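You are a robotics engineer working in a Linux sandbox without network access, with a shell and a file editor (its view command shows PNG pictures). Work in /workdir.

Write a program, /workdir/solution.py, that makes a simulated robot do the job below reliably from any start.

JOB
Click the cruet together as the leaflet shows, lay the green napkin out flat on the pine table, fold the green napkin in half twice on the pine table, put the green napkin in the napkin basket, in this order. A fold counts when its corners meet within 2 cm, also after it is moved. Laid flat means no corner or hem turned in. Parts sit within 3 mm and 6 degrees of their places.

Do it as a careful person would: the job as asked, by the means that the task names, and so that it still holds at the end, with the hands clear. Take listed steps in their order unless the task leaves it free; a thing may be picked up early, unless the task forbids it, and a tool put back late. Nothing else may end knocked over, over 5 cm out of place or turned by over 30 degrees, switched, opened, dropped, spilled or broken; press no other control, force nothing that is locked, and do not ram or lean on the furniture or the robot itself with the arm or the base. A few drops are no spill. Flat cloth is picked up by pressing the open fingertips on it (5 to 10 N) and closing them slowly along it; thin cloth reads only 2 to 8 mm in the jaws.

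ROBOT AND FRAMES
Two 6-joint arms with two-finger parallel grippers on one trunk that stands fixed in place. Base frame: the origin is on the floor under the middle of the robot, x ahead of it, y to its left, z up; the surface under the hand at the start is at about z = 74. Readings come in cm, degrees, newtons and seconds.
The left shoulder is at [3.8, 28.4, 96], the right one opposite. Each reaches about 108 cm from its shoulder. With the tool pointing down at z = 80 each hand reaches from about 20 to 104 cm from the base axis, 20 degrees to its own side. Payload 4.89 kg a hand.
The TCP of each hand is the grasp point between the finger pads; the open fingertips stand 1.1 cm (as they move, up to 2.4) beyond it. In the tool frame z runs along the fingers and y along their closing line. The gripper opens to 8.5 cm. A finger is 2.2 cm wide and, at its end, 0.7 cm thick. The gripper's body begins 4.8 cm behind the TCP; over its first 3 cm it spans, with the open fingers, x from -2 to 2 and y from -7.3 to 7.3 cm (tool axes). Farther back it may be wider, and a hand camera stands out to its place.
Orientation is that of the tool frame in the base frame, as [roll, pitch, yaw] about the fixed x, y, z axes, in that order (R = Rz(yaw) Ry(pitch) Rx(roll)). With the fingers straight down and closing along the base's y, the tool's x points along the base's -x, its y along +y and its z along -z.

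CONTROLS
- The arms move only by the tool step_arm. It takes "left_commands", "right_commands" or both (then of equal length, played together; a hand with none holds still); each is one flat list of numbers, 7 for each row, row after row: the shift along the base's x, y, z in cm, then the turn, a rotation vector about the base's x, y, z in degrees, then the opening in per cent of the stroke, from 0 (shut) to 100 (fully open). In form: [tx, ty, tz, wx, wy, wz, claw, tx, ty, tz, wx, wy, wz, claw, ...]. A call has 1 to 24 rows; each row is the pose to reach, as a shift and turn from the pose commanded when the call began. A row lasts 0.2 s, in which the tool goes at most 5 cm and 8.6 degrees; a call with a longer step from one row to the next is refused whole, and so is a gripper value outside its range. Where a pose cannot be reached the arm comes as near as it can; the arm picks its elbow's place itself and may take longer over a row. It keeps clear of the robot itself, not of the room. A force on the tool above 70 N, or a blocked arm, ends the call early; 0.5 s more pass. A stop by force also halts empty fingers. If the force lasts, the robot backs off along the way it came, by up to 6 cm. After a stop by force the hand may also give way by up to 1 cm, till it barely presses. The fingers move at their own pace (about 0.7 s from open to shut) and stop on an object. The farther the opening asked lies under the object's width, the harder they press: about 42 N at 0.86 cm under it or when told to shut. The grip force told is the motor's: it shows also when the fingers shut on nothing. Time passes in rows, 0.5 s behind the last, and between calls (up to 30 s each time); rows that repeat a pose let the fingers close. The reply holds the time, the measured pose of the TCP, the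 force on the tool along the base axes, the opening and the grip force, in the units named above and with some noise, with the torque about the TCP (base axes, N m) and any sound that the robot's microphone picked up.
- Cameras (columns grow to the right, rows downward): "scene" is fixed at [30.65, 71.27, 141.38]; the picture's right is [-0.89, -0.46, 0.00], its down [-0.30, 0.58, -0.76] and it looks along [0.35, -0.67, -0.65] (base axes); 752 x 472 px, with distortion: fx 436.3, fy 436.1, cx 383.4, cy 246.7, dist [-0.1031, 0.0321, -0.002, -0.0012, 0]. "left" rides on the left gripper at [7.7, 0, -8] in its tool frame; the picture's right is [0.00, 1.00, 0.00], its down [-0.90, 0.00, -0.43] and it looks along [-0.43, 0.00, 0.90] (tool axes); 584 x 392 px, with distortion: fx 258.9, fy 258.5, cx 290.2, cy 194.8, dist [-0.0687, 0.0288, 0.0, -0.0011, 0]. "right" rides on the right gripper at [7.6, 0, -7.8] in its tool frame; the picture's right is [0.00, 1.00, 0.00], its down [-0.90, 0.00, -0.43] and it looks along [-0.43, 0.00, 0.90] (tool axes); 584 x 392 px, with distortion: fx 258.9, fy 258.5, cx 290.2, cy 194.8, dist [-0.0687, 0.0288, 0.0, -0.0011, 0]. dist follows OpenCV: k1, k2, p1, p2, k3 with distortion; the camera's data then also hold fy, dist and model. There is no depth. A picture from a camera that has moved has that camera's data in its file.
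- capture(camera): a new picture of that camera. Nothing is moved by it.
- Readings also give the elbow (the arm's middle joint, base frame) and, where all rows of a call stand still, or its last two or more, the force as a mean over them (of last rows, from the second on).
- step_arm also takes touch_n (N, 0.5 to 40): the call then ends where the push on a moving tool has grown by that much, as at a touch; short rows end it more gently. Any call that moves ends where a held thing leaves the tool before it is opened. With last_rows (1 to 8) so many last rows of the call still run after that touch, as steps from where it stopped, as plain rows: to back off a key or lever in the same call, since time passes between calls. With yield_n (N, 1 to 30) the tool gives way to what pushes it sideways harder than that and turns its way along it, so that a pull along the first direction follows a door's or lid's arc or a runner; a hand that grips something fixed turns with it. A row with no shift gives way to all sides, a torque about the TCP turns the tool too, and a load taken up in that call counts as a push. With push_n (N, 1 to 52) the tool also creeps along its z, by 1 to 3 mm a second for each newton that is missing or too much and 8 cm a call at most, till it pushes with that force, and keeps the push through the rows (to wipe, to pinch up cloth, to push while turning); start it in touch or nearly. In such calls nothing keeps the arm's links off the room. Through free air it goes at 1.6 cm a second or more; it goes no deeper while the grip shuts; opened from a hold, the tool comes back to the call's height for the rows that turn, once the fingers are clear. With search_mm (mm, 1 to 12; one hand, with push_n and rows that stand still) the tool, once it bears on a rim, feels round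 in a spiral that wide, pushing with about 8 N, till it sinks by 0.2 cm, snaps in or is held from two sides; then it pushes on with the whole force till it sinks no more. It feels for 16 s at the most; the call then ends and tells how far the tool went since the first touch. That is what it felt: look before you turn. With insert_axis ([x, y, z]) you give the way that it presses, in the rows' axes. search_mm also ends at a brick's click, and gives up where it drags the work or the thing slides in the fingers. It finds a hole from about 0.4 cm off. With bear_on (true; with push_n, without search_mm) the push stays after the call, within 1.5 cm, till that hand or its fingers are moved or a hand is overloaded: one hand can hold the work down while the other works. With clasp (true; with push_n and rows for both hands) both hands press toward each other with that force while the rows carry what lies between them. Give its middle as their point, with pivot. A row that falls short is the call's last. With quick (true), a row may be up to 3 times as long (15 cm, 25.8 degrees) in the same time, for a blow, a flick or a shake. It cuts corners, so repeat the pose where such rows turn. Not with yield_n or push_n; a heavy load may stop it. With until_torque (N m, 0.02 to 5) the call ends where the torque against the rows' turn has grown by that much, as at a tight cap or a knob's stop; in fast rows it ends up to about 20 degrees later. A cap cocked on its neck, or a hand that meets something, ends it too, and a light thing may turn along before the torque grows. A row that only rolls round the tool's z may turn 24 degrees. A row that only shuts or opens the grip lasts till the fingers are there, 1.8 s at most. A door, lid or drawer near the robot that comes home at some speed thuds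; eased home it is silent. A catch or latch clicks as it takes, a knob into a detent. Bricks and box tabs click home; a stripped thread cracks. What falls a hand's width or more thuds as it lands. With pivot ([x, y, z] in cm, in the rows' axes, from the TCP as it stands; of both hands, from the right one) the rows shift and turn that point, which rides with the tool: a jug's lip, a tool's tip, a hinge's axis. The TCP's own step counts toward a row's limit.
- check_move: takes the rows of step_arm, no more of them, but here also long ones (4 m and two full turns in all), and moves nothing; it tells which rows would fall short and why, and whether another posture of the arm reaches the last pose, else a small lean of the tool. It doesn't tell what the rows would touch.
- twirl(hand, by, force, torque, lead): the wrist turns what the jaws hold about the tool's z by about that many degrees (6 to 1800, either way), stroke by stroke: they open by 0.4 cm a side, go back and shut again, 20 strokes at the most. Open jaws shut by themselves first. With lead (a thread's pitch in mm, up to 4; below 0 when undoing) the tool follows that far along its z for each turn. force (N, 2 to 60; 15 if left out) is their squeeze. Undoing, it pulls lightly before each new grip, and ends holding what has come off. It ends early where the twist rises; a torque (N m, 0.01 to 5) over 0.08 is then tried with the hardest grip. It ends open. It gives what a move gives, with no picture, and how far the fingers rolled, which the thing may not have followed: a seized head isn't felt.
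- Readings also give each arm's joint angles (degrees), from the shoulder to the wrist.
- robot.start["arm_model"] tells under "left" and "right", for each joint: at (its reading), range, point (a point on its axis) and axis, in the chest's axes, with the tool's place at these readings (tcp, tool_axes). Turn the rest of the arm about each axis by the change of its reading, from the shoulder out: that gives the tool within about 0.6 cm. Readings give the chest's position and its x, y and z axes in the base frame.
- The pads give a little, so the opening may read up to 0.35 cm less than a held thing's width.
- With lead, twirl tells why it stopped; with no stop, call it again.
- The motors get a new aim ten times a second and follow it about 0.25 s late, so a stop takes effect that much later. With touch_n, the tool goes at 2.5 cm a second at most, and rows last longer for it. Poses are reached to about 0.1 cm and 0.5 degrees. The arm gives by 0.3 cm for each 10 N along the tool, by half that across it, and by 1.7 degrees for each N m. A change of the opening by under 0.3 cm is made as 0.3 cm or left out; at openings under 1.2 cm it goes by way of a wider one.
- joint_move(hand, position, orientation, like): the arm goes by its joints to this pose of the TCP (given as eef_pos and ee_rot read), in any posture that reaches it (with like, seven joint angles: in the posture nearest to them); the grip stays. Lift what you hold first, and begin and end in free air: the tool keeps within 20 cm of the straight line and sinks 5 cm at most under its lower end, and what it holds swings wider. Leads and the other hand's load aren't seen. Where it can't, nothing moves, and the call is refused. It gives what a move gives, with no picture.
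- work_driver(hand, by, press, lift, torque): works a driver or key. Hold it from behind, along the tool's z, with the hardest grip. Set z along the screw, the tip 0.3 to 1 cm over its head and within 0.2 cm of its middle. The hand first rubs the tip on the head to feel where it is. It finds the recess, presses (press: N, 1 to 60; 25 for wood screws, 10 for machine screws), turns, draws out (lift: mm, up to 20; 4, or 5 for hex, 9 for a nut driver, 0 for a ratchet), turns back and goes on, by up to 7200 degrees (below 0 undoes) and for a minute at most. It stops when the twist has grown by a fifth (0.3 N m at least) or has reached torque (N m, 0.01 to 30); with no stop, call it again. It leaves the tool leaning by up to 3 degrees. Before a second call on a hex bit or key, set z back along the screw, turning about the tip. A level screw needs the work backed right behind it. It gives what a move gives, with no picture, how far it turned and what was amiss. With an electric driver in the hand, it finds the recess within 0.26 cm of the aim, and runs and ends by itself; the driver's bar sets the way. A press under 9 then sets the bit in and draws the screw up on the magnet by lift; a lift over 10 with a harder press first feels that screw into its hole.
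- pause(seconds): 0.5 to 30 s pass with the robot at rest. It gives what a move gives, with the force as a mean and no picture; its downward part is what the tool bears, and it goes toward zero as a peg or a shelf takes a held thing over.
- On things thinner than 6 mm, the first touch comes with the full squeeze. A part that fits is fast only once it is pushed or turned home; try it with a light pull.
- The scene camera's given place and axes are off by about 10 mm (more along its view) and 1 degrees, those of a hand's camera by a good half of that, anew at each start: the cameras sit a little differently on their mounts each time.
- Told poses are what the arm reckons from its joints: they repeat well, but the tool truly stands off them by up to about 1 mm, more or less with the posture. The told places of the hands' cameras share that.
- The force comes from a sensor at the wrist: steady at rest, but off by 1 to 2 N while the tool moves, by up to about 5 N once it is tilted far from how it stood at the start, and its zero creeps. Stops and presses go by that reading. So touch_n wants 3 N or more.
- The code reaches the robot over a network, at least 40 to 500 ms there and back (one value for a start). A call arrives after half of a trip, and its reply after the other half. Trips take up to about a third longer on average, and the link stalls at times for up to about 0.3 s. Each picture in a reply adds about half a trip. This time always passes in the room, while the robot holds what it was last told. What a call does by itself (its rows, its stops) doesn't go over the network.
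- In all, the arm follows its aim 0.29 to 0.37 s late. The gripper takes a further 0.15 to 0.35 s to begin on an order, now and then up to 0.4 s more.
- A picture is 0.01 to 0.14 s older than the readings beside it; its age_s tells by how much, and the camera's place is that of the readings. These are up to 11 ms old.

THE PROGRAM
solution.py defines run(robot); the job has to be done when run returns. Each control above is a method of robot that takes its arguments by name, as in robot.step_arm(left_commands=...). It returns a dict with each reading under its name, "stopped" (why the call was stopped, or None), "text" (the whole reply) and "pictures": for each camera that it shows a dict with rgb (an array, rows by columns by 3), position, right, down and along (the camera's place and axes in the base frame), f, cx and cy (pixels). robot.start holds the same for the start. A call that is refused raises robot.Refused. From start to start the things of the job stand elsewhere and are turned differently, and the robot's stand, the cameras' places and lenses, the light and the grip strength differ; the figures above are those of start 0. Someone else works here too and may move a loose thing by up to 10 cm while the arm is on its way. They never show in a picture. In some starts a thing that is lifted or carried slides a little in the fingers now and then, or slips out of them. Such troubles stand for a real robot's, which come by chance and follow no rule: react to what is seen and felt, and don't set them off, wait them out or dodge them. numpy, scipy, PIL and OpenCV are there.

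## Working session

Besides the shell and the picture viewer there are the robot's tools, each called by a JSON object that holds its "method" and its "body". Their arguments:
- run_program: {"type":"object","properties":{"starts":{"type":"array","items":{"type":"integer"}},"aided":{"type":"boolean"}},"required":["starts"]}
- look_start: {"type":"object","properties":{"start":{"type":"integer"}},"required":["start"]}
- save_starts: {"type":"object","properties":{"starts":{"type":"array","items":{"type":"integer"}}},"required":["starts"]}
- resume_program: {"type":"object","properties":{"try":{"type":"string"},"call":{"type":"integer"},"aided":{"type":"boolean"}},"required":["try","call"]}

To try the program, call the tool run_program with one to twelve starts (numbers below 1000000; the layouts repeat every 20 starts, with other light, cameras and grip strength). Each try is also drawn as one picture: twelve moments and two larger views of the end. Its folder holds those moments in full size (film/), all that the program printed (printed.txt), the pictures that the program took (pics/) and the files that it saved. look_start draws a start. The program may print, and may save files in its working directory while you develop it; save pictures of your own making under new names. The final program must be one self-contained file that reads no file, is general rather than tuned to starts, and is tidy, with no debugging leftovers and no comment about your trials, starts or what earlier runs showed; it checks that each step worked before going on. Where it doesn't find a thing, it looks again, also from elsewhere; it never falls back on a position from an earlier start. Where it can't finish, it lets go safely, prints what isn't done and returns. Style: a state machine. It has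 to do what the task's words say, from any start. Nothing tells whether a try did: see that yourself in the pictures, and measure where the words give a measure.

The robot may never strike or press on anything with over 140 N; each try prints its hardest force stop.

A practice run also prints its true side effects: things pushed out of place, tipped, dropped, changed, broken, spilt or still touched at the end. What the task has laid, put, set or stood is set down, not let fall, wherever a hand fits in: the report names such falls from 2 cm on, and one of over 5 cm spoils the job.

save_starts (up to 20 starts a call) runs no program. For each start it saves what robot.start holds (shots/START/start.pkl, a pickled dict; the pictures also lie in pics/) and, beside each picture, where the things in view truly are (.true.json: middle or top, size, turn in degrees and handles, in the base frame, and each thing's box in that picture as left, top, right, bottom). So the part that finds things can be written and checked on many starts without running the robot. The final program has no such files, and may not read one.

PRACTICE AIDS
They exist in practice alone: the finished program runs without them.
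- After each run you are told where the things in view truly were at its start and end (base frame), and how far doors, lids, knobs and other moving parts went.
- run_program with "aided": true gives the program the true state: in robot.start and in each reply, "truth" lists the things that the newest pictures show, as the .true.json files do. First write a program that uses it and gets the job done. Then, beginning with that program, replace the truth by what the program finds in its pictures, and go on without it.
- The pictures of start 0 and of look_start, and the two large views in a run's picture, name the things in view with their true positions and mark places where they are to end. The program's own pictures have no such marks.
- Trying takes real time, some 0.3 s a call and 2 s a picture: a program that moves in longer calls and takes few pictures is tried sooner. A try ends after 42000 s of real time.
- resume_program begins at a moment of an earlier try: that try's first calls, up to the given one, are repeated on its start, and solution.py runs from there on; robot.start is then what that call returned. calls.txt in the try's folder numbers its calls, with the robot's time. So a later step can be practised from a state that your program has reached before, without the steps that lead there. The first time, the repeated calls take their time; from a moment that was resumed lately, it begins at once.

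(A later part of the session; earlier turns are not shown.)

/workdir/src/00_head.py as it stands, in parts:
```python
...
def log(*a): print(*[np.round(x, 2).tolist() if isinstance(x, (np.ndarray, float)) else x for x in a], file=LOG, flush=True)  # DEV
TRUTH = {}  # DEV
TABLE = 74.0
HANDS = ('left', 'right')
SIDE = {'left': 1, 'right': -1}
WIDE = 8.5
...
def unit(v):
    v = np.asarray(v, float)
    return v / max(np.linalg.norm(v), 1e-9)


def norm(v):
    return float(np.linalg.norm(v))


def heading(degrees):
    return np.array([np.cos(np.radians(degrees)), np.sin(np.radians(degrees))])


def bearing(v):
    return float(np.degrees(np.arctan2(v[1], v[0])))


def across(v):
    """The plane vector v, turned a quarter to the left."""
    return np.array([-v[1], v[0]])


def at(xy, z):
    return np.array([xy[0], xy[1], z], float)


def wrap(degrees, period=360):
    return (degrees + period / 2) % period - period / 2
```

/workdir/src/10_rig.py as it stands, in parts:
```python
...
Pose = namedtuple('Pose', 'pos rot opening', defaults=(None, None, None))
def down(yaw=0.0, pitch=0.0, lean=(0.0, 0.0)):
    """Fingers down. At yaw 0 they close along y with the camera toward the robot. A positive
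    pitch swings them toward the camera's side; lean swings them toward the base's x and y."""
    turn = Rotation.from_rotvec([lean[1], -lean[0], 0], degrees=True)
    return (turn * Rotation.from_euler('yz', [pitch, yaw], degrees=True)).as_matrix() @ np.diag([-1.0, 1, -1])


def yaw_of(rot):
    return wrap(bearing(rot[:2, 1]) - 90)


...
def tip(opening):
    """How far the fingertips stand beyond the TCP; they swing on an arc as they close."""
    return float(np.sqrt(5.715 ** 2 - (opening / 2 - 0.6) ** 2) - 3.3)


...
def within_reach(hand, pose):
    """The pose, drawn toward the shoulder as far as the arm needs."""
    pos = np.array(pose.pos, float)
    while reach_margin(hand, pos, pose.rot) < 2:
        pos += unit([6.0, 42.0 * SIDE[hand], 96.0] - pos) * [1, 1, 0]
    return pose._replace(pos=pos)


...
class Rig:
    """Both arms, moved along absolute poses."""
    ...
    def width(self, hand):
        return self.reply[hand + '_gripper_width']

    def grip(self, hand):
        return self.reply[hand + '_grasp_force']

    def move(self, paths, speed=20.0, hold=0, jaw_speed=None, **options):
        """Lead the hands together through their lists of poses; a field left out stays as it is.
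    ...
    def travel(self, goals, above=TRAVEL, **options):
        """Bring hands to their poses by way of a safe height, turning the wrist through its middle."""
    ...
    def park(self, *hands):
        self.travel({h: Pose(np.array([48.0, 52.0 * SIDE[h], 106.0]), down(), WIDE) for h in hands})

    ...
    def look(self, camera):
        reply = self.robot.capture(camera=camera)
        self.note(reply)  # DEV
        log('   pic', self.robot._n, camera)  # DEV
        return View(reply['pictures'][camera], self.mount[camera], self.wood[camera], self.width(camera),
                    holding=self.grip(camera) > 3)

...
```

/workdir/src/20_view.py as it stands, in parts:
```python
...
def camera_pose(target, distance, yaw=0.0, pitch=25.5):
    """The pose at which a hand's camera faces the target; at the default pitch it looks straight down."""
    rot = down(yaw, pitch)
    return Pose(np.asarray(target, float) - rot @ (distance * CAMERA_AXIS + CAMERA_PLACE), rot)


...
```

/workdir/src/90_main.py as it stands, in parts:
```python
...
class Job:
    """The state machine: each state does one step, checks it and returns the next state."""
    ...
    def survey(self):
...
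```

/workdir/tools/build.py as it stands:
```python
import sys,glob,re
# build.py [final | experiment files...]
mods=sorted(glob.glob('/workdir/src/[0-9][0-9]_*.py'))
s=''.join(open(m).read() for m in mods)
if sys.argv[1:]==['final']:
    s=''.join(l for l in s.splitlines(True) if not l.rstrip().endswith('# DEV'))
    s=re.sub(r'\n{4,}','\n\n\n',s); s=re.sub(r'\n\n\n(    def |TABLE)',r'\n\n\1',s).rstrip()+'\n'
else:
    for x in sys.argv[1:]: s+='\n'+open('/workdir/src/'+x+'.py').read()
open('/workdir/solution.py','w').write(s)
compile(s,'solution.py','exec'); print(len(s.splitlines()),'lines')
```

View /workdir/v/a.png

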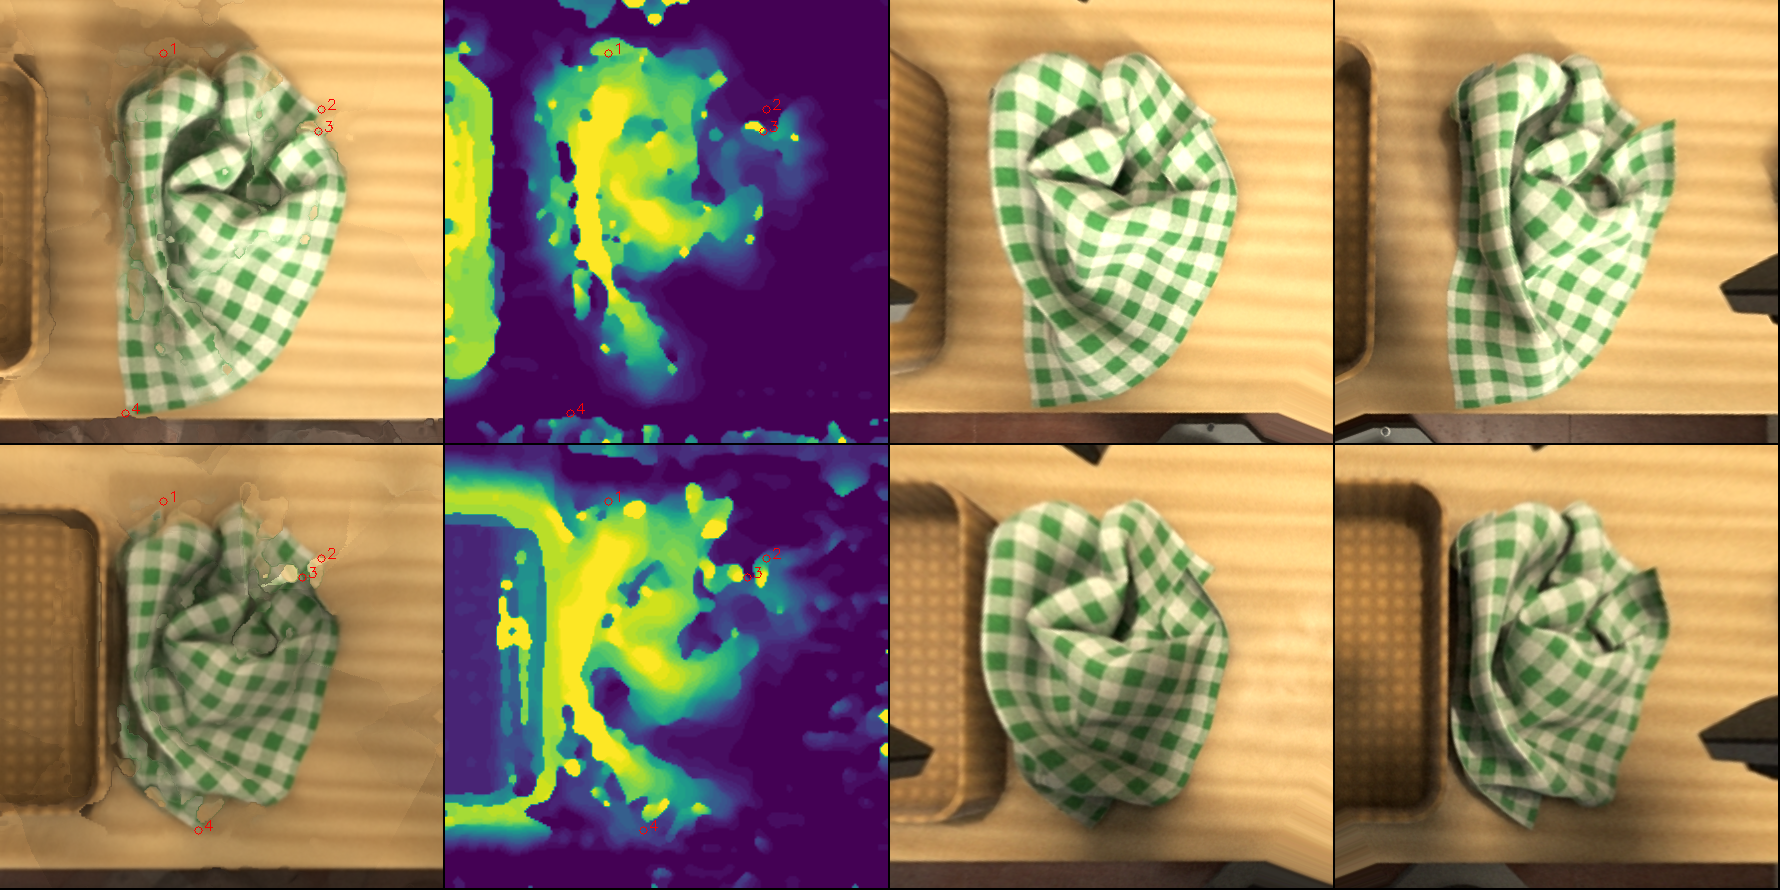

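```bash
cd /workdir && cat > src/60_cloth.py <<'EOF'


# ---------------------------------------------------------------- handling the napkin

SIZE = 30.0
Pinch = namedtuple('Pinch', 'point yaw')


def tips_at(point, rot, opening=None, width=0.0):
    """The pose that brings the fingertips to a point."""
    return Pose(np.asarray(point, float) - tip(width) * rot[:, 2], rot, opening)


class Napkin:
    """Finds the napkin and handles it with both hands."""

    SPAN = 3.4

    def __init__(self, rig, edge, basket, middle):
        self.rig, self.edge, self.basket, self.middle = rig, edge, basket, middle

    def holds(self, hand):
        return 0.04 < self.rig.width(hand) < 0.9 and self.rig.grip(hand) > 10

    def tips(self, hand):
        pos, rot, _ = self.rig.aim[hand]
        return pos + tip(0) * rot[:, 2]

    def pinch(self, pinches, span=SPAN, force=7, rows=4):
        """Press the open fingertips on the cloth and close them along it. Returns the hands that hold it."""
        rig = self.rig
        rig.travel({h: tips_at(at(p.point, TABLE + 6), down(p.yaw), span, span) for h, p in pinches.items()},
                   above=TABLE + 12)
        rig.move({h: [tips_at(at(p.point, TABLE + 0.6), down(p.yaw), span, span)] for h, p in pinches.items()}, speed=10)
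        rig.move({h: [Pose()] for h in pinches}, hold=2, push_n=force)
        rig.move({h: [Pose(opening=0.55)] for h in pinches}, jaw_speed=(span - 0.55) / rows / Rig.ROW, push_n=force)
        rig.move({h: [Pose(opening=0.0)] for h in pinches}, hold=1)
        rig.move({h: [tips_at(at(p.point, TABLE + 1), down(p.yaw))] for h, p in pinches.items()}, speed=5, hold=1)
        return [h for h in pinches if self.holds(h)]

    def unpinch(self, hands, span=SPAN, force=4):
        """Set the fingertips down and open them along the cloth, which draws the pinched ridge flat."""
        rig = self.rig
        rig.move({h: [tips_at(at(self.tips(h), TABLE + 0.4), down(yaw_of(rig.aim[h].rot)))] for h in hands}, speed=6)
        if force:
            rig.move({h: [Pose()] for h in hands}, hold=1, push_n=force)
            rig.move({h: [Pose(opening=span)] for h in hands}, jaw_speed=4, hold=1, push_n=force)
        else:
            rig.move({h: [Pose(opening=span)] for h in hands}, hold=1)
        rig.move({h: [Pose(at(rig.aim[h].pos, TABLE + 10))] for h in hands}, speed=12)

    def lead(self, yaws, half, stations, **options):
        """Move the held hem, parallel to the table's edge, through stations (x from the edge, height, lean)."""
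        return self.rig.move({h: [tips_at([self.edge + x, self.middle + SIDE[h] * half, TABLE + z],
                                          down(yaws[h], lean=(lean, 0))) for x, z, lean in stations]
                              for h in HANDS}, **options)

    def hang(self, yaws, length, x, height):
        """Lift the held hem, turn it parallel to the table's edge and draw it taut. Returns half its length."""
        rig = self.rig
        start = {h: (self.tips(h)[:2], yaw_of(rig.aim[h].rot)) for h in HANDS}
        centre, line = (start['left'][0] + start['right'][0]) / 2, start['left'][0] - start['right'][0]
        half, angle = norm(line) / 2 - 0.5, bearing(line)
        paths = {h: [] for h in HANDS}
        for rise, share in ((0.1, 0), (0.6, 0), (0.9, 0.25), (1, 0.5), (1, 0.75), (1, 1)):
            middle = centre + share * ([self.edge + x, self.middle] - centre)
            for h in HANDS:
                point = middle + SIDE[h] * half * heading(angle + share * wrap(90 - angle))
                yaw = start[h][1] + share * (yaws[h] - start[h][1])
                paths[h].append(tips_at(at(point, TABLE + rise * height), down(yaw)))
        rig.move(paths, speed=18, hold=2)
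        self.lead(yaws, length / 2, [(x, height, 0)], speed=1.5, touch_n=3)
        return (self.tips('left')[1] - self.tips('right')[1]) / 2 - 0.25
EOF
cat > src/xb.py <<'EOF'
LAY={(87.5, -20.5, -4): 0, (87.5, -35.5, 134): 1, (82.5, -30.5, -163): 2, (77.5, -20.5, 118): 3, (72.5, -30.5, 33): 4, (77.5, -20.5, 92): 5, (82.5, -25.5, -32): 6, (72.5, -30.5, 107): 7, (92.5, -35.5, -114): 8, (77.5, -35.5, -48): 9, (72.5, -35.5, 63): 10, (72.5, -30.5, -113): 11, (82.5, -25.5, 72): 12, (82.5, -25.5, 90): 13, (77.5, -20.5, -20): 14, (77.5, -25.5, -65): 15, (92.5, -30.5, 60): 16, (82.5, -20.5, -87): 17, (82.5, -15.5, 7): 18, (92.5, -25.5, 46): 19}
def setup(robot):
    import pickle
    job=Job(robot); T=TRUTH; st=job.survey(); lay=LAY[(*T['pine table']['top'][:2],round(T['cruet stand']['yaw']))]
    while st.__name__!='fetch_part': st=st()
    pickle.dump((job.rig.mount,job.rig.wood),open('cal.pkl','wb'))
    n=Napkin(job.rig,job.edge,job.basket,job.basket.centre[1]-11-21); job.rig.park('right')
    return job,job.rig,n,lay
def corners(): return np.array(TRUTH['green napkin']['own_corners'])
def report(n,tag):
    t=TRUTH['green napkin']; c=corners()-[n.edge,n.middle,74]
    log('NAP',tag,c.round(1),{k:v for k,v in t.items() if k not in('name','own_corners','centre','size','yaw','tilt','foot_top_z','box')})
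def see(n,tag,c=None):
    r=n.rig; c=[n.edge+20,n.middle] if c is None else c
    r.travel({'left':within_reach('left',camera_pose(at(c,74)+[3,0,0],33,0,15))._replace(opening=WIDE),'right':Pose(np.array([n.edge+5,n.middle-38,100]),down(),WIDE)})
    r.look('left'); report(n,tag); return corners()[:,:2]
EOF
cat > src/x9.py <<'EOF'
def grab(n,ps,**k):
    todo=dict(ps)
    for t in range(3):
        ok=n.pinch(todo,span=k.get('span',3.4)+.6*t); log('PINCH',t,{h:n.rig.width(h) for h in todo})
        todo={h:p for h,p in todo.items() if h not in ok}
        if not todo: return True
        n.unpinch(list(todo))
    n.unpinch([h for h in HANDS if h not in todo] or HANDS); return False
def lay(n,yaws,length,way,force):
    r=n.rig
    half=n.hang(yaws,length,10 if way>0 else 16,33); log('half',half); r.look('scene')
    if not all(n.holds(h) for h in HANDS): log('LOST'); n.lead(yaws,half,[(16,4,0)]); n.unpinch(HANDS); return
    if way>0:
        n.lead(yaws,half,[(-4,33,0),(-4,5,0)],speed=15,hold=2); r.look('scene')
        n.lead(yaws,half,[(3,3,0),(30,2,0),(33.5,1,0)],speed=10)
    else:
        n.lead(yaws,half,[(42,32,25)],hold=3); r.look('scene')
        n.lead(yaws,half,[(41,27,25),(26,10,0),(16,3,0),(5,1,0)],speed=12)
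    r.look('scene'); report(n,'held'); n.unpinch(HANDS,force=force)
def run(robot):
    job,r,n,L=setup(robot); var={3:0,5:1,9:2,14:3,15:4,0:5,4:6,8:7}[L]
    c=see(n,'start'); c4=c[3]
    B=c4+([15,-13.3] if var%2==0 else [18.0,-12.6])
    if not grab(n,{'left':Pinch(c4+[2.4,-1.6],-80),'right':Pinch(B,0)}): return
    lay(n,{'left':-90,'right':90},28,-1,4)
    for it in range(3):
        c=see(n,f'lay{it}'); m=c.mean(0)
        best=None
        for i in range(4):
            a,b=c[i],c[(i+1)%4]; out=unit(across(b-a)); out=out if out@((a+b)/2-m)>0 else -out
            sc=min(norm(b-a),29.5)+1.5*out[0]
            if best is None or sc>best[0]: best=(sc,a,b,out)
        _,a,b,out=best; way=1 if out[0]>-.5 else -1
        if (a-b)@across(out)*way<0: a,b=b,a
        u=unit(a-b); turn=wrap(bearing(out)-(0 if way>0 else 180))
        if var<4 or var==5: yaws={'left':-90,'right':90}; ins=(1.4,2.3)
        else: yaws={'left':0,'right':0}; ins=(2.3,1.4)
        log('HEM',a,b,out,way,turn)
        yp={h:yaws[h]+turn for h in HANDS}
        for h in HANDS:
            if abs(yp[h])>135: yp[h]-=180*np.sign(yp[h]); yaws[h]=yp[h]-turn
        if not grab(n,{'left':Pinch(a-ins[0]*u-ins[1]*out,yp['left']),'right':Pinch(b+ins[0]*u-ins[1]*out,yp['right'])}): return
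        lay(n,yaws,28.5,way,4 if var not in (2,3) else 0)
    see(n,'end')
EOF
python3 tools/build.py xb x9
```

```text
1133 lines
```

{"method": "run_program", "body": {"starts": [3,5,9,14,15,0,4,8], "aided": true}}

```text
start 3: the program crashed; ended at 143 s after 78 calls; force stops 0; side effects: check napkin is still touched; picture: runs/014_start3/film.png
truly, at the start (base frame, cm): cruet stand middle [53.6, -14.8, 75.5], turned 118.0 degrees; cruet salt pot middle [53.5, -38.4, 76.9], turned -83.0 degrees; cruet pepper pot middle [52.7, -31.6, 76.9], turned -83.0 degrees; pick holder middle [60.9, -37.4, 77.1], turned -83.0 degrees; cruet handle middle [60.1, -30.7, 80.4], turned -83.0 degrees; white cruet top middle [45.2, -32.5, 75.1], turned -83.0 degrees; black cruet top middle [46.0, -39.3, 75.1], turned -83.0 degrees; green napkin middle [52.0, 8.2, 75.6], its own corners [[62.2, 11.2, 75.0], [58.3, 0.2, 74.1], [56.8, 0.4, 77.2], [37.0, 13.9, 74.1]], 38% lying open; pine table top [77.5, -20.5, 74.0], turned -90.0 degrees; linen basket top [51.7, 32.5, 74.5], turned -90.0 degrees; cruet tray middle [53.1, -35.0, 75.7], turned -83.0 degrees; napkin basket middle [51.7, 32.5, 76.0], turned -90.0 degrees
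truly, at the end (base frame, cm): cruet stand middle [54.9, -53.7, 75.5], turned 118.0 degrees; cruet salt pot middle [53.5, -38.4, 76.9], turned -83.0 degrees; cruet pepper pot middle [52.7, -31.6, 76.9], turned -83.0 degrees; pick holder middle [60.9, -37.4, 77.1], turned -83.0 degrees; cruet handle middle [60.1, -30.7, 80.4], turned -83.0 degrees; white cruet top middle [45.2, -32.5, 75.1], turned -83.0 degrees; black cruet top middle [46.0, -39.3, 75.1], turned -83.0 degrees; green napkin middle [53.0, 0.7, 96.4], its own corners [[53.7, 12.5, 81.0], [58.5, -5.5, 84.9], [54.1, -11.7, 107.2], [50.5, 13.7, 105.7]], 11% lying open; pine table top [77.5, -20.5, 74.0], turned -90.0 degrees; linen basket top [51.7, 32.5, 74.5], turned -90.0 degrees; napkin basket middle [51.7, 32.5, 76.0], turned -90.0 degrees; cruet tray middle [53.1, -35.0, 75.7], turned -83.0 degrees
Traceback (most recent call last):
  File "solution.py", line 1114, in run
    lay(n,{'left':-90,'right':90},28,-1,4)
    ~~~^^^^^^^^^^^^^^^^^^^^^^^^^^^^^^^^^^^
  File "solution.py", line 1100, in lay
    half=n.hang(yaws,length,10 if way>0 else 16,33); log('half',half); r.look('scene')
                                                                       ~~~~~~^^^^^^^^^
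  File "solution.py", line 210, in look
    return View(reply['pictures'][camera], self.mount[camera], self.wood[camera], self.width(camera),
                                           ~~~~~~~~~~^^^^^^^^
KeyError: 'scene'

start 5: the program crashed; ended at 118 s after 68 calls; force stops 0; side effects: check napkin is still touched; picture: runs/014_start5/film.png
truly, at the start (base frame, cm): cruet stand middle [51.5, -12.9, 75.5], turned 92.0 degrees; cruet salt pot middle [51.7, -37.5, 76.9], turned -83.0 degrees; cruet pepper pot middle [50.8, -30.8, 76.9], turned -83.0 degrees; pick holder middle [59.1, -36.5, 77.1], turned -83.0 degrees; cruet handle middle [58.3, -29.8, 80.4], turned -83.0 degrees; white cruet top middle [43.4, -31.7, 75.1], turned -83.0 degrees; black cruet top middle [44.3, -38.5, 75.1], turned -83.0 degrees; green napkin middle [52.0, 8.2, 75.6], its own corners [[62.2, 11.2, 75.0], [58.3, 0.2, 74.1], [56.8, 0.4, 77.2], [37.0, 13.9, 74.1]], 38% lying open; pine table top [77.5, -20.5, 74.0], turned -90.0 degrees; linen basket top [51.0, 31.4, 74.5], turned -88.0 degrees; cruet tray middle [51.3, -34.1, 75.7], turned -83.0 degrees; napkin basket middle [51.0, 31.4, 76.0], turned -88.0 degrees
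truly, at the end (base frame, cm): cruet stand middle [53.7, -53.0, 75.5], turned 93.0 degrees; cruet salt pot middle [51.7, -37.5, 76.9], turned -83.0 degrees; cruet pepper pot middle [50.8, -30.8, 76.9], turned -83.0 degrees; pick holder middle [59.1, -36.5, 77.1], turned -83.0 degrees; cruet handle middle [58.3, -29.8, 80.4], turned -83.0 degrees; white cruet top middle [43.4, -31.7, 75.1], turned -83.0 degrees; green napkin middle [52.4, -3.2, 97.9], its own corners [[54.4, 5.5, 81.8], [50.1, -7.7, 86.3], [52.5, -8.3, 106.7], [50.5, 11.3, 105.9]], 10% lying open; pine table top [77.5, -20.5, 74.0], turned -90.0 degrees; linen basket top [51.0, 31.4, 74.5], turned -88.0 degrees; napkin basket middle [51.0, 31.4, 76.0], turned -88.0 degrees; cruet tray middle [51.3, -34.1, 75.7], turned -83.0 degrees
Traceback (most recent call last):
  File "solution.py", line 1114, in run
    lay(n,{'left':-90,'right':90},28,-1,4)
    ~~~^^^^^^^^^^^^^^^^^^^^^^^^^^^^^^^^^^^
  File "solution.py", line 1100, in lay
    half=n.hang(yaws,length,10 if way>0 else 16,33); log('half',half); r.look('scene')
                                                                       ~~~~~~^^^^^^^^^
  File "solution.py", line 210, in look
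    return View(reply['pictures'][camera], self.mount[camera], self.wood[camera], self.width(camera),
                                           ~~~~~~~~~~^^^^^^^^
KeyError: 'scene'

start 9: the program crashed; ended at 194 s after 153 calls; force stops 0; side effects: none; picture: runs/014_start9/film.png
truly, at the start (base frame, cm): cruet stand middle [55.4, -27.6, 75.5], turned -48.0 degrees; cruet salt pot middle [54.4, -53.8, 76.9], turned -82.0 degrees; cruet pepper pot middle [53.4, -47.0, 76.9], turned -82.0 degrees; pick holder middle [61.8, -52.7, 77.1], turned -82.0 degrees; cruet handle middle [60.9, -46.0, 80.4], turned -82.0 degrees; white cruet top middle [46.0, -48.1, 75.1], turned -82.0 degrees; black cruet top middle [47.0, -54.9, 75.1], turned -82.0 degrees; green napkin middle [52.0, -6.8, 75.6], its own corners [[62.2, -3.8, 75.0], [58.3, -14.8, 74.1], [56.8, -14.6, 77.2], [37.0, -1.1, 74.1]], 38% lying open; pine table top [77.5, -35.5, 74.0], turned -90.0 degrees; linen basket top [49.2, 16.3, 74.5], turned -90.0 degrees; napkin basket middle [49.2, 16.3, 76.0], turned -90.0 degrees; cruet tray middle [53.9, -50.4, 75.7], turned -82.0 degrees
truly, at the end (base frame, cm): cruet stand middle [94.8, -22.9, 75.5], turned -44.0 degrees; cruet salt pot middle [54.4, -53.8, 76.9], turned -82.0 degrees; cruet pepper pot middle [53.4, -47.0, 76.9], turned -82.0 degrees; pick holder middle [61.8, -52.7, 77.1], turned -82.0 degrees; white cruet top middle [46.0, -48.1, 75.1], turned -82.0 degrees; black cruet top middle [47.0, -54.9, 75.1], turned -82.0 degrees; green napkin middle [52.0, -6.8, 75.6], its own corners [[62.2, -3.8, 75.0], [58.3, -14.8, 74.1], [56.8, -14.6, 77.2], [37.0, -1.1, 74.1]], 38% lying open; pine table top [77.5,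 -35.5, 74.0], turned -90.0 degrees; linen basket top [49.2, 16.3, 74.5], turned -90.0 degrees; cruet leaflet middle [110.4, -25.9, 87.3], turned -90.0 degrees
Traceback (most recent call last):
  File "solution.py", line 1110, in run
    job,r,n,L=setup(robot); var={3:0,5:1,9:2,14:3,15:4,0:5,4:6,8:7}[L]
              ~~~~~^^^^^^^
  File "solution.py", line 1077, in setup
    while st.__name__!='fetch_part': st=st()
                                        ~~^^
  File "solution.py", line 1017, in make_room
    self.attempt('moving the stand', 6)
    ~~~~~~~~~~~~^^^^^^^^^^^^^^^^^^^^^^^
  File "solution.py", line 960, in attempt
    raise Trouble(f'{what} failed {limit} times')
<run_path>.Trouble: moving the stand failed 6 times

start 14: the program crashed; ended at 116 s after 68 calls; force stops 0; side effects: check napkin is still touched; picture: runs/014_start14/film.png
truly, at the start (base frame, cm): cruet stand middle [53.1, -11.8, 75.5], turned -20.0 degrees; cruet salt pot middle [50.9, -38.3, 76.9], turned -93.0 degrees; cruet pepper pot middle [51.3, -31.5, 76.9], turned -93.0 degrees; pick holder middle [58.4, -38.7, 77.1], turned -93.0 degrees; cruet handle middle [58.8, -31.9, 80.4], turned -93.0 degrees; white cruet top middle [43.8, -31.1, 75.1], turned -93.0 degrees; black cruet top middle [43.5, -37.9, 75.1], turned -93.0 degrees; green napkin middle [52.0, 8.2, 75.6], its own corners [[62.2, 11.2, 75.0], [58.3, 0.2, 74.1], [56.8, 0.4, 77.2], [37.0, 13.9, 74.1]], 38% lying open; pine table top [77.5, -20.5, 74.0], turned -90.0 degrees; linen basket top [50.9, 30.5, 74.5], turned -90.0 degrees; napkin basket middle [50.9, 30.5, 76.0], turned -90.0 degrees; cruet tray middle [51.1, -34.9, 75.7], turned -93.0 degrees
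truly, at the end (base frame, cm): cruet stand middle [52.9, -52.7, 75.5], turned -20.0 degrees; cruet salt pot middle [50.9, -38.3, 76.9], turned -93.0 degrees; cruet pepper pot middle [51.3, -31.5, 76.9], turned -93.0 degrees; pick holder middle [58.4, -38.7, 77.1], turned -93.0 degrees; cruet handle middle [58.8, -31.9, 80.4], turned -93.0 degrees; white cruet top middle [43.8, -31.1, 75.1], turned -93.0 degrees; black cruet top middle [43.5, -37.9, 75.1], turned -93.0 degrees; green napkin middle [52.0, -4.4, 97.7], its own corners [[55.3, 3.8, 81.1], [46.9, -8.2, 86.8], [52.7, -8.0, 106.8], [51.1, 8.6, 105.6]], 12% lying open; pine table top [77.5, -20.5, 74.0], turned -90.0 degrees; linen basket top [50.9, 30.5, 74.5], turned -90.0 degrees; napkin basket middle [50.9, 30.5, 76.0], turned -90.0 degrees; cruet tray middle [51.1, -34.9, 75.7], turned -93.0 degrees
Traceback (most recent call last):
  File "solution.py", line 1114, in run
    lay(n,{'left':-90,'right':90},28,-1,4)
    ~~~^^^^^^^^^^^^^^^^^^^^^^^^^^^^^^^^^^^
  File "solution.py", line 1100, in lay
    half=n.hang(yaws,length,10 if way>0 else 16,33); log('half',half); r.look('scene')
                                                                       ~~~~~~^^^^^^^^^
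  File "solution.py", line 210, in look
    return View(reply['pictures'][camera], self.mount[camera], self.wood[camera], self.width(camera),
                                           ~~~~~~~~~~^^^^^^^^
KeyError: 'scene'

start 15: the program crashed; ended at 141 s after 78 calls; force stops 0; side effects: check napkin is still touched; picture: runs/014_start15/film.png
truly, at the start (base frame, cm): cruet stand middle [56.0, -17.4, 75.5], turned -65.0 degrees; cruet salt pot middle [54.5, -44.1, 76.9], turned -85.0 degrees; cruet pepper pot middle [54.0, -37.4, 76.9], turned -85.0 degrees; pick holder middle [62.0, -43.5, 77.1], turned -85.0 degrees; cruet handle middle [61.4, -36.8, 80.4], turned -85.0 degrees; white cruet top middle [46.5, -38.0, 75.1], turned -85.0 degrees; black cruet top middle [47.0, -44.7, 75.1], turned -85.0 degrees; green napkin middle [52.0, 3.2, 75.6], its own corners [[62.2, 6.2, 75.0], [58.3, -4.8, 74.1], [56.8, -4.6, 77.2], [37.0, 8.9, 74.1]], 38% lying open; pine table top [77.5, -25.5, 74.0], turned -90.0 degrees; linen basket top [50.2, 27.1, 74.5], turned -88.0 degrees; cruet tray middle [54.2, -40.8, 75.7], turned -85.0 degrees; napkin basket middle [50.2, 27.1, 76.0], turned -88.0 degrees; cruet leaflet middle [98.4, -6.0, 87.3], turned -105.0 degrees
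truly, at the end (base frame, cm): cruet stand middle [56.2, -59.0, 75.5], turned -65.0 degrees; cruet pepper pot middle [54.0, -37.4, 76.9], turned -85.0 degrees; pick holder middle [62.0, -43.5, 77.1], turned -85.0 degrees; cruet handle middle [61.4, -36.8, 80.4], turned -85.0 degrees; white cruet top middle [46.5, -38.0, 75.1], turned -85.0 degrees; black cruet top middle [47.0, -44.7, 75.1], turned -85.0 degrees; green napkin middle [52.5, -6.3, 96.5], its own corners [[55.9, 2.4, 81.4], [53.2, -14.4, 82.7], [51.3, -10.8, 109.0], [50.2, 4.4, 105.6]], 11% lying open; pine table top [77.5, -25.5, 74.0], turned -90.0 degrees; linen basket top [50.2, 27.1, 74.5], turned -88.0 degrees; napkin basket middle [50.2, 27.1, 76.0], turned -88.0 degrees; cruet tray middle [54.2, -40.8, 75.7], turned -85.0 degrees
Traceback (most recent call last):
  File "solution.py", line 1114, in run
    lay(n,{'left':-90,'right':90},28,-1,4)
    ~~~^^^^^^^^^^^^^^^^^^^^^^^^^^^^^^^^^^^
  File "solution.py", line 1100, in lay
    half=n.hang(yaws,length,10 if way>0 else 16,33); log('half',half); r.look('scene')
                                                                       ~~~~~~^^^^^^^^^
  File "solution.py", line 210, in look
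    return View(reply['pictures'][camera], self.mount[camera], self.wood[camera], self.width(camera),
                                           ~~~~~~~~~~^^^^^^^^
KeyError: 'scene'

start 0: the program crashed; ended at 120 s after 68 calls; force stops 0; side effects: check napkin is still touched; picture: runs/014_start0/film.png
truly, at the start (base frame, cm): cruet stand middle [55.7, -12.3, 75.5], turned -4.0 degrees; cruet salt pot middle [63.7, -38.4, 76.9], turned -92.0 degrees; cruet pepper pot middle [63.9, -31.6, 76.9], turned -92.0 degrees; pick holder middle [71.2, -38.7, 77.1], turned -92.0 degrees; cruet handle middle [71.4, -31.9, 80.4], turned -92.0 degrees; white cruet top middle [56.4, -31.3, 75.1], turned -92.0 degrees; black cruet top middle [56.2, -38.1, 75.1], turned -92.0 degrees; green napkin middle [62.0, 8.2, 75.6], its own corners [[72.2, 11.2, 75.0], [68.3, 0.2, 74.1], [66.8, 0.4, 77.2], [47.0, 13.9, 74.1]], 38% lying open; pine table top [87.5, -20.5, 74.0], turned -90.0 degrees; linen basket top [59.5, 32.0, 74.5], turned -92.0 degrees; cruet tray middle [63.8, -35.0, 75.7], turned -92.0 degrees; napkin basket middle [59.5, 32.0, 76.0], turned -92.0 degrees
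truly, at the end (base frame, cm): cruet stand middle [65.6, -52.8, 75.5], turned -4.0 degrees; cruet salt pot middle [63.7, -38.4, 76.9], turned -92.0 degrees; cruet pepper pot middle [63.9, -31.6, 76.9], turned -92.0 degrees; pick holder middle [71.2, -38.7, 77.1], turned -92.0 degrees; cruet handle middle [71.4, -31.9, 80.4], turned -92.0 degrees; white cruet top middle [56.4, -31.3, 75.1], turned -92.0 degrees; black cruet top middle [56.2, -38.1, 75.1], turned -92.0 degrees; green napkin middle [61.9, -3.2, 98.1], its own corners [[64.5, 4.0, 81.2], [58.5, -5.4, 87.6], [62.4, -6.6, 106.4], [62.7, 10.4, 107.0]], 11% lying open; pine table top [87.5, -20.5, 74.0], turned -90.0 degrees; linen basket top [59.5, 32.0, 74.5], turned -92.0 degrees; napkin basket middle [59.5, 32.0, 76.0], turned -92.0 degrees; cruet tray middle [63.8, -35.0, 75.7], turned -92.0 degrees
Traceback (most recent call last):
  File "solution.py", line 1114, in run
    lay(n,{'left':-90,'right':90},28,-1,4)
    ~~~^^^^^^^^^^^^^^^^^^^^^^^^^^^^^^^^^^^
  File "solution.py", line 1100, in lay
    half=n.hang(yaws,length,10 if way>0 else 16,33); log('half',half); r.look('scene')
                                                                       ~~~~~~^^^^^^^^^
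  File "solution.py", line 210, in look
    return View(reply['pictures'][camera], self.mount[camera], self.wood[camera], self.width(camera),
                                           ~~~~~~~~~~^^^^^^^^
KeyError: 'scene'

start 4: the program crashed; ended at 150 s after 78 calls; force stops 0; side effects: check napkin is still touched; picture: runs/014_start4/film.png
truly, at the start (base frame, cm): cruet stand middle [48.1, -23.1, 75.5], turned 33.0 degrees; cruet salt pot middle [49.0, -47.4, 76.9], turned -89.0 degrees; cruet pepper pot middle [48.9, -40.6, 76.9], turned -89.0 degrees; pick holder middle [56.5, -47.2, 77.1], turned -89.0 degrees; cruet handle middle [56.4, -40.5, 80.4], turned -89.0 degrees; white cruet top middle [41.4, -40.7, 75.1], turned -89.0 degrees; black cruet top middle [41.5, -47.5, 75.1], turned -89.0 degrees; green napkin middle [47.0, -1.8, 75.6], its own corners [[57.2, 1.2, 75.0], [53.3, -9.8, 74.1], [51.8, -9.6, 77.2], [32.0, 3.9, 74.1]], 38% lying open; pine table top [72.5, -30.5, 74.0], turned -90.0 degrees; linen basket top [46.7, 22.5, 74.5], turned -90.0 degrees; cruet tray middle [49.0, -44.0, 75.7], turned -89.0 degrees; napkin basket middle [46.7, 22.5, 76.0], turned -90.0 degrees
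truly, at the end (base frame, cm): cruet salt pot middle [49.0, -47.4, 76.9], turned -89.0 degrees; cruet pepper pot middle [48.9, -40.6, 76.9], turned -89.0 degrees; pick holder middle [56.5, -47.2, 77.1], turned -89.0 degrees; cruet handle middle [56.4, -40.5, 80.4], turned -89.0 degrees; white cruet top middle [41.4, -40.7, 75.1], turned -89.0 degrees; black cruet top middle [41.5, -47.5, 75.1], turned -89.0 degrees; green napkin middle [47.5, -12.5, 96.8], its own corners [[50.6, -7.5, 80.5], [48.9, -17.3, 82.8], [48.8, -15.8, 109.6], [46.3, 0.1, 104.3]], 11% lying open; pine table top [72.5, -30.5, 74.0], turned -90.0 degrees; linen basket top [46.7, 22.5, 74.5], turned -90.0 degrees; napkin basket middle [46.7, 22.5, 76.0], turned -90.0 degrees; cruet tray middle [49.0, -44.0, 75.7], turned -89.0 degrees
Traceback (most recent call last):
  File "solution.py", line 1114, in run
    lay(n,{'left':-90,'right':90},28,-1,4)
    ~~~^^^^^^^^^^^^^^^^^^^^^^^^^^^^^^^^^^^
  File "solution.py", line 1100, in lay
    half=n.hang(yaws,length,10 if way>0 else 16,33); log('half',half); r.look('scene')
                                                                       ~~~~~~^^^^^^^^^
  File "solution.py", line 210, in look
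    return View(reply['pictures'][camera], self.mount[camera], self.wood[camera], self.width(camera),
                                           ~~~~~~~~~~^^^^^^^^
KeyError: 'scene'

start 8: the program crashed; ended at 176 s after 100 calls; force stops 0; side effects: check napkin is still touched; picture: runs/014_start8/film.png
truly, at the start (base frame, cm): cruet stand middle [68.4, -31.5, 75.5], turned -114.0 degrees; cruet salt pot middle [66.8, -52.0, 76.9], turned -88.0 degrees; cruet pepper pot middle [66.6, -45.2, 76.9], turned -88.0 degrees; pick holder middle [74.3, -51.7, 77.1], turned -88.0 degrees; cruet handle middle [74.1, -44.9, 80.4], turned -88.0 degrees; white cruet top middle [59.1, -45.4, 75.1], turned -88.0 degrees; black cruet top middle [59.3, -52.2, 75.1], turned -88.0 degrees; green napkin middle [67.0, -6.8, 75.6], its own corners [[77.2, -3.8, 75.0], [73.3, -14.8, 74.1], [71.8, -14.6, 77.2], [52.0, -1.1, 74.1]], 38% lying open; pine table top [92.5, -35.5, 74.0], turned -90.0 degrees; linen basket top [66.7, 17.5, 74.5], turned -90.0 degrees; napkin basket middle [66.7, 17.5, 76.0], turned -90.0 degrees; cruet tray middle [66.7, -48.6, 75.7], turned -88.0 degrees
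truly, at the end (base frame, cm): cruet stand middle [69.1, -66.2, 75.5], turned -109.0 degrees; cruet salt pot middle [66.8, -52.0, 76.9], turned -88.0 degrees; cruet pepper pot middle [66.6, -45.2, 76.9], turned -88.0 degrees; pick holder middle [74.3, -51.7, 77.1], turned -88.0 degrees; cruet handle middle [74.1, -44.9, 80.4], turned -88.0 degrees; white cruet top middle [59.1, -45.4, 75.1], turned -88.0 degrees; black cruet top middle [59.3, -52.2, 75.1], turned -88.0 degrees; green napkin middle [66.9, -17.7, 97.3], its own corners [[69.8, -7.7, 81.5], [61.2, -25.0, 85.5], [67.5, -23.2, 107.0], [65.5, -4.5, 105.8]], 11% lying open; pine table top [92.5, -35.5, 74.0], turned -90.0 degrees; linen basket top [66.7, 17.5, 74.5], turned -90.0 degrees; napkin basket middle [66.7, 17.5, 76.0], turned -90.0 degrees; cruet tray middle [66.7, -48.6, 75.7], turned -88.0 degrees
Traceback (most recent call last):
  File "solution.py", line 1114, in run
    lay(n,{'left':-90,'right':90},28,-1,4)
    ~~~^^^^^^^^^^^^^^^^^^^^^^^^^^^^^^^^^^^
  File "solution.py", line 1100, in lay
    half=n.hang(yaws,length,10 if way>0 else 16,33); log('half',half); r.look('scene')
                                                                       ~~~~~~^^^^^^^^^
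  File "solution.py", line 210, in look
    return View(reply['pictures'][camera], self.mount[camera], self.wood[camera], self.width(camera),
                                           ~~~~~~~~~~^^^^^^^^
KeyError: 'scene'
```

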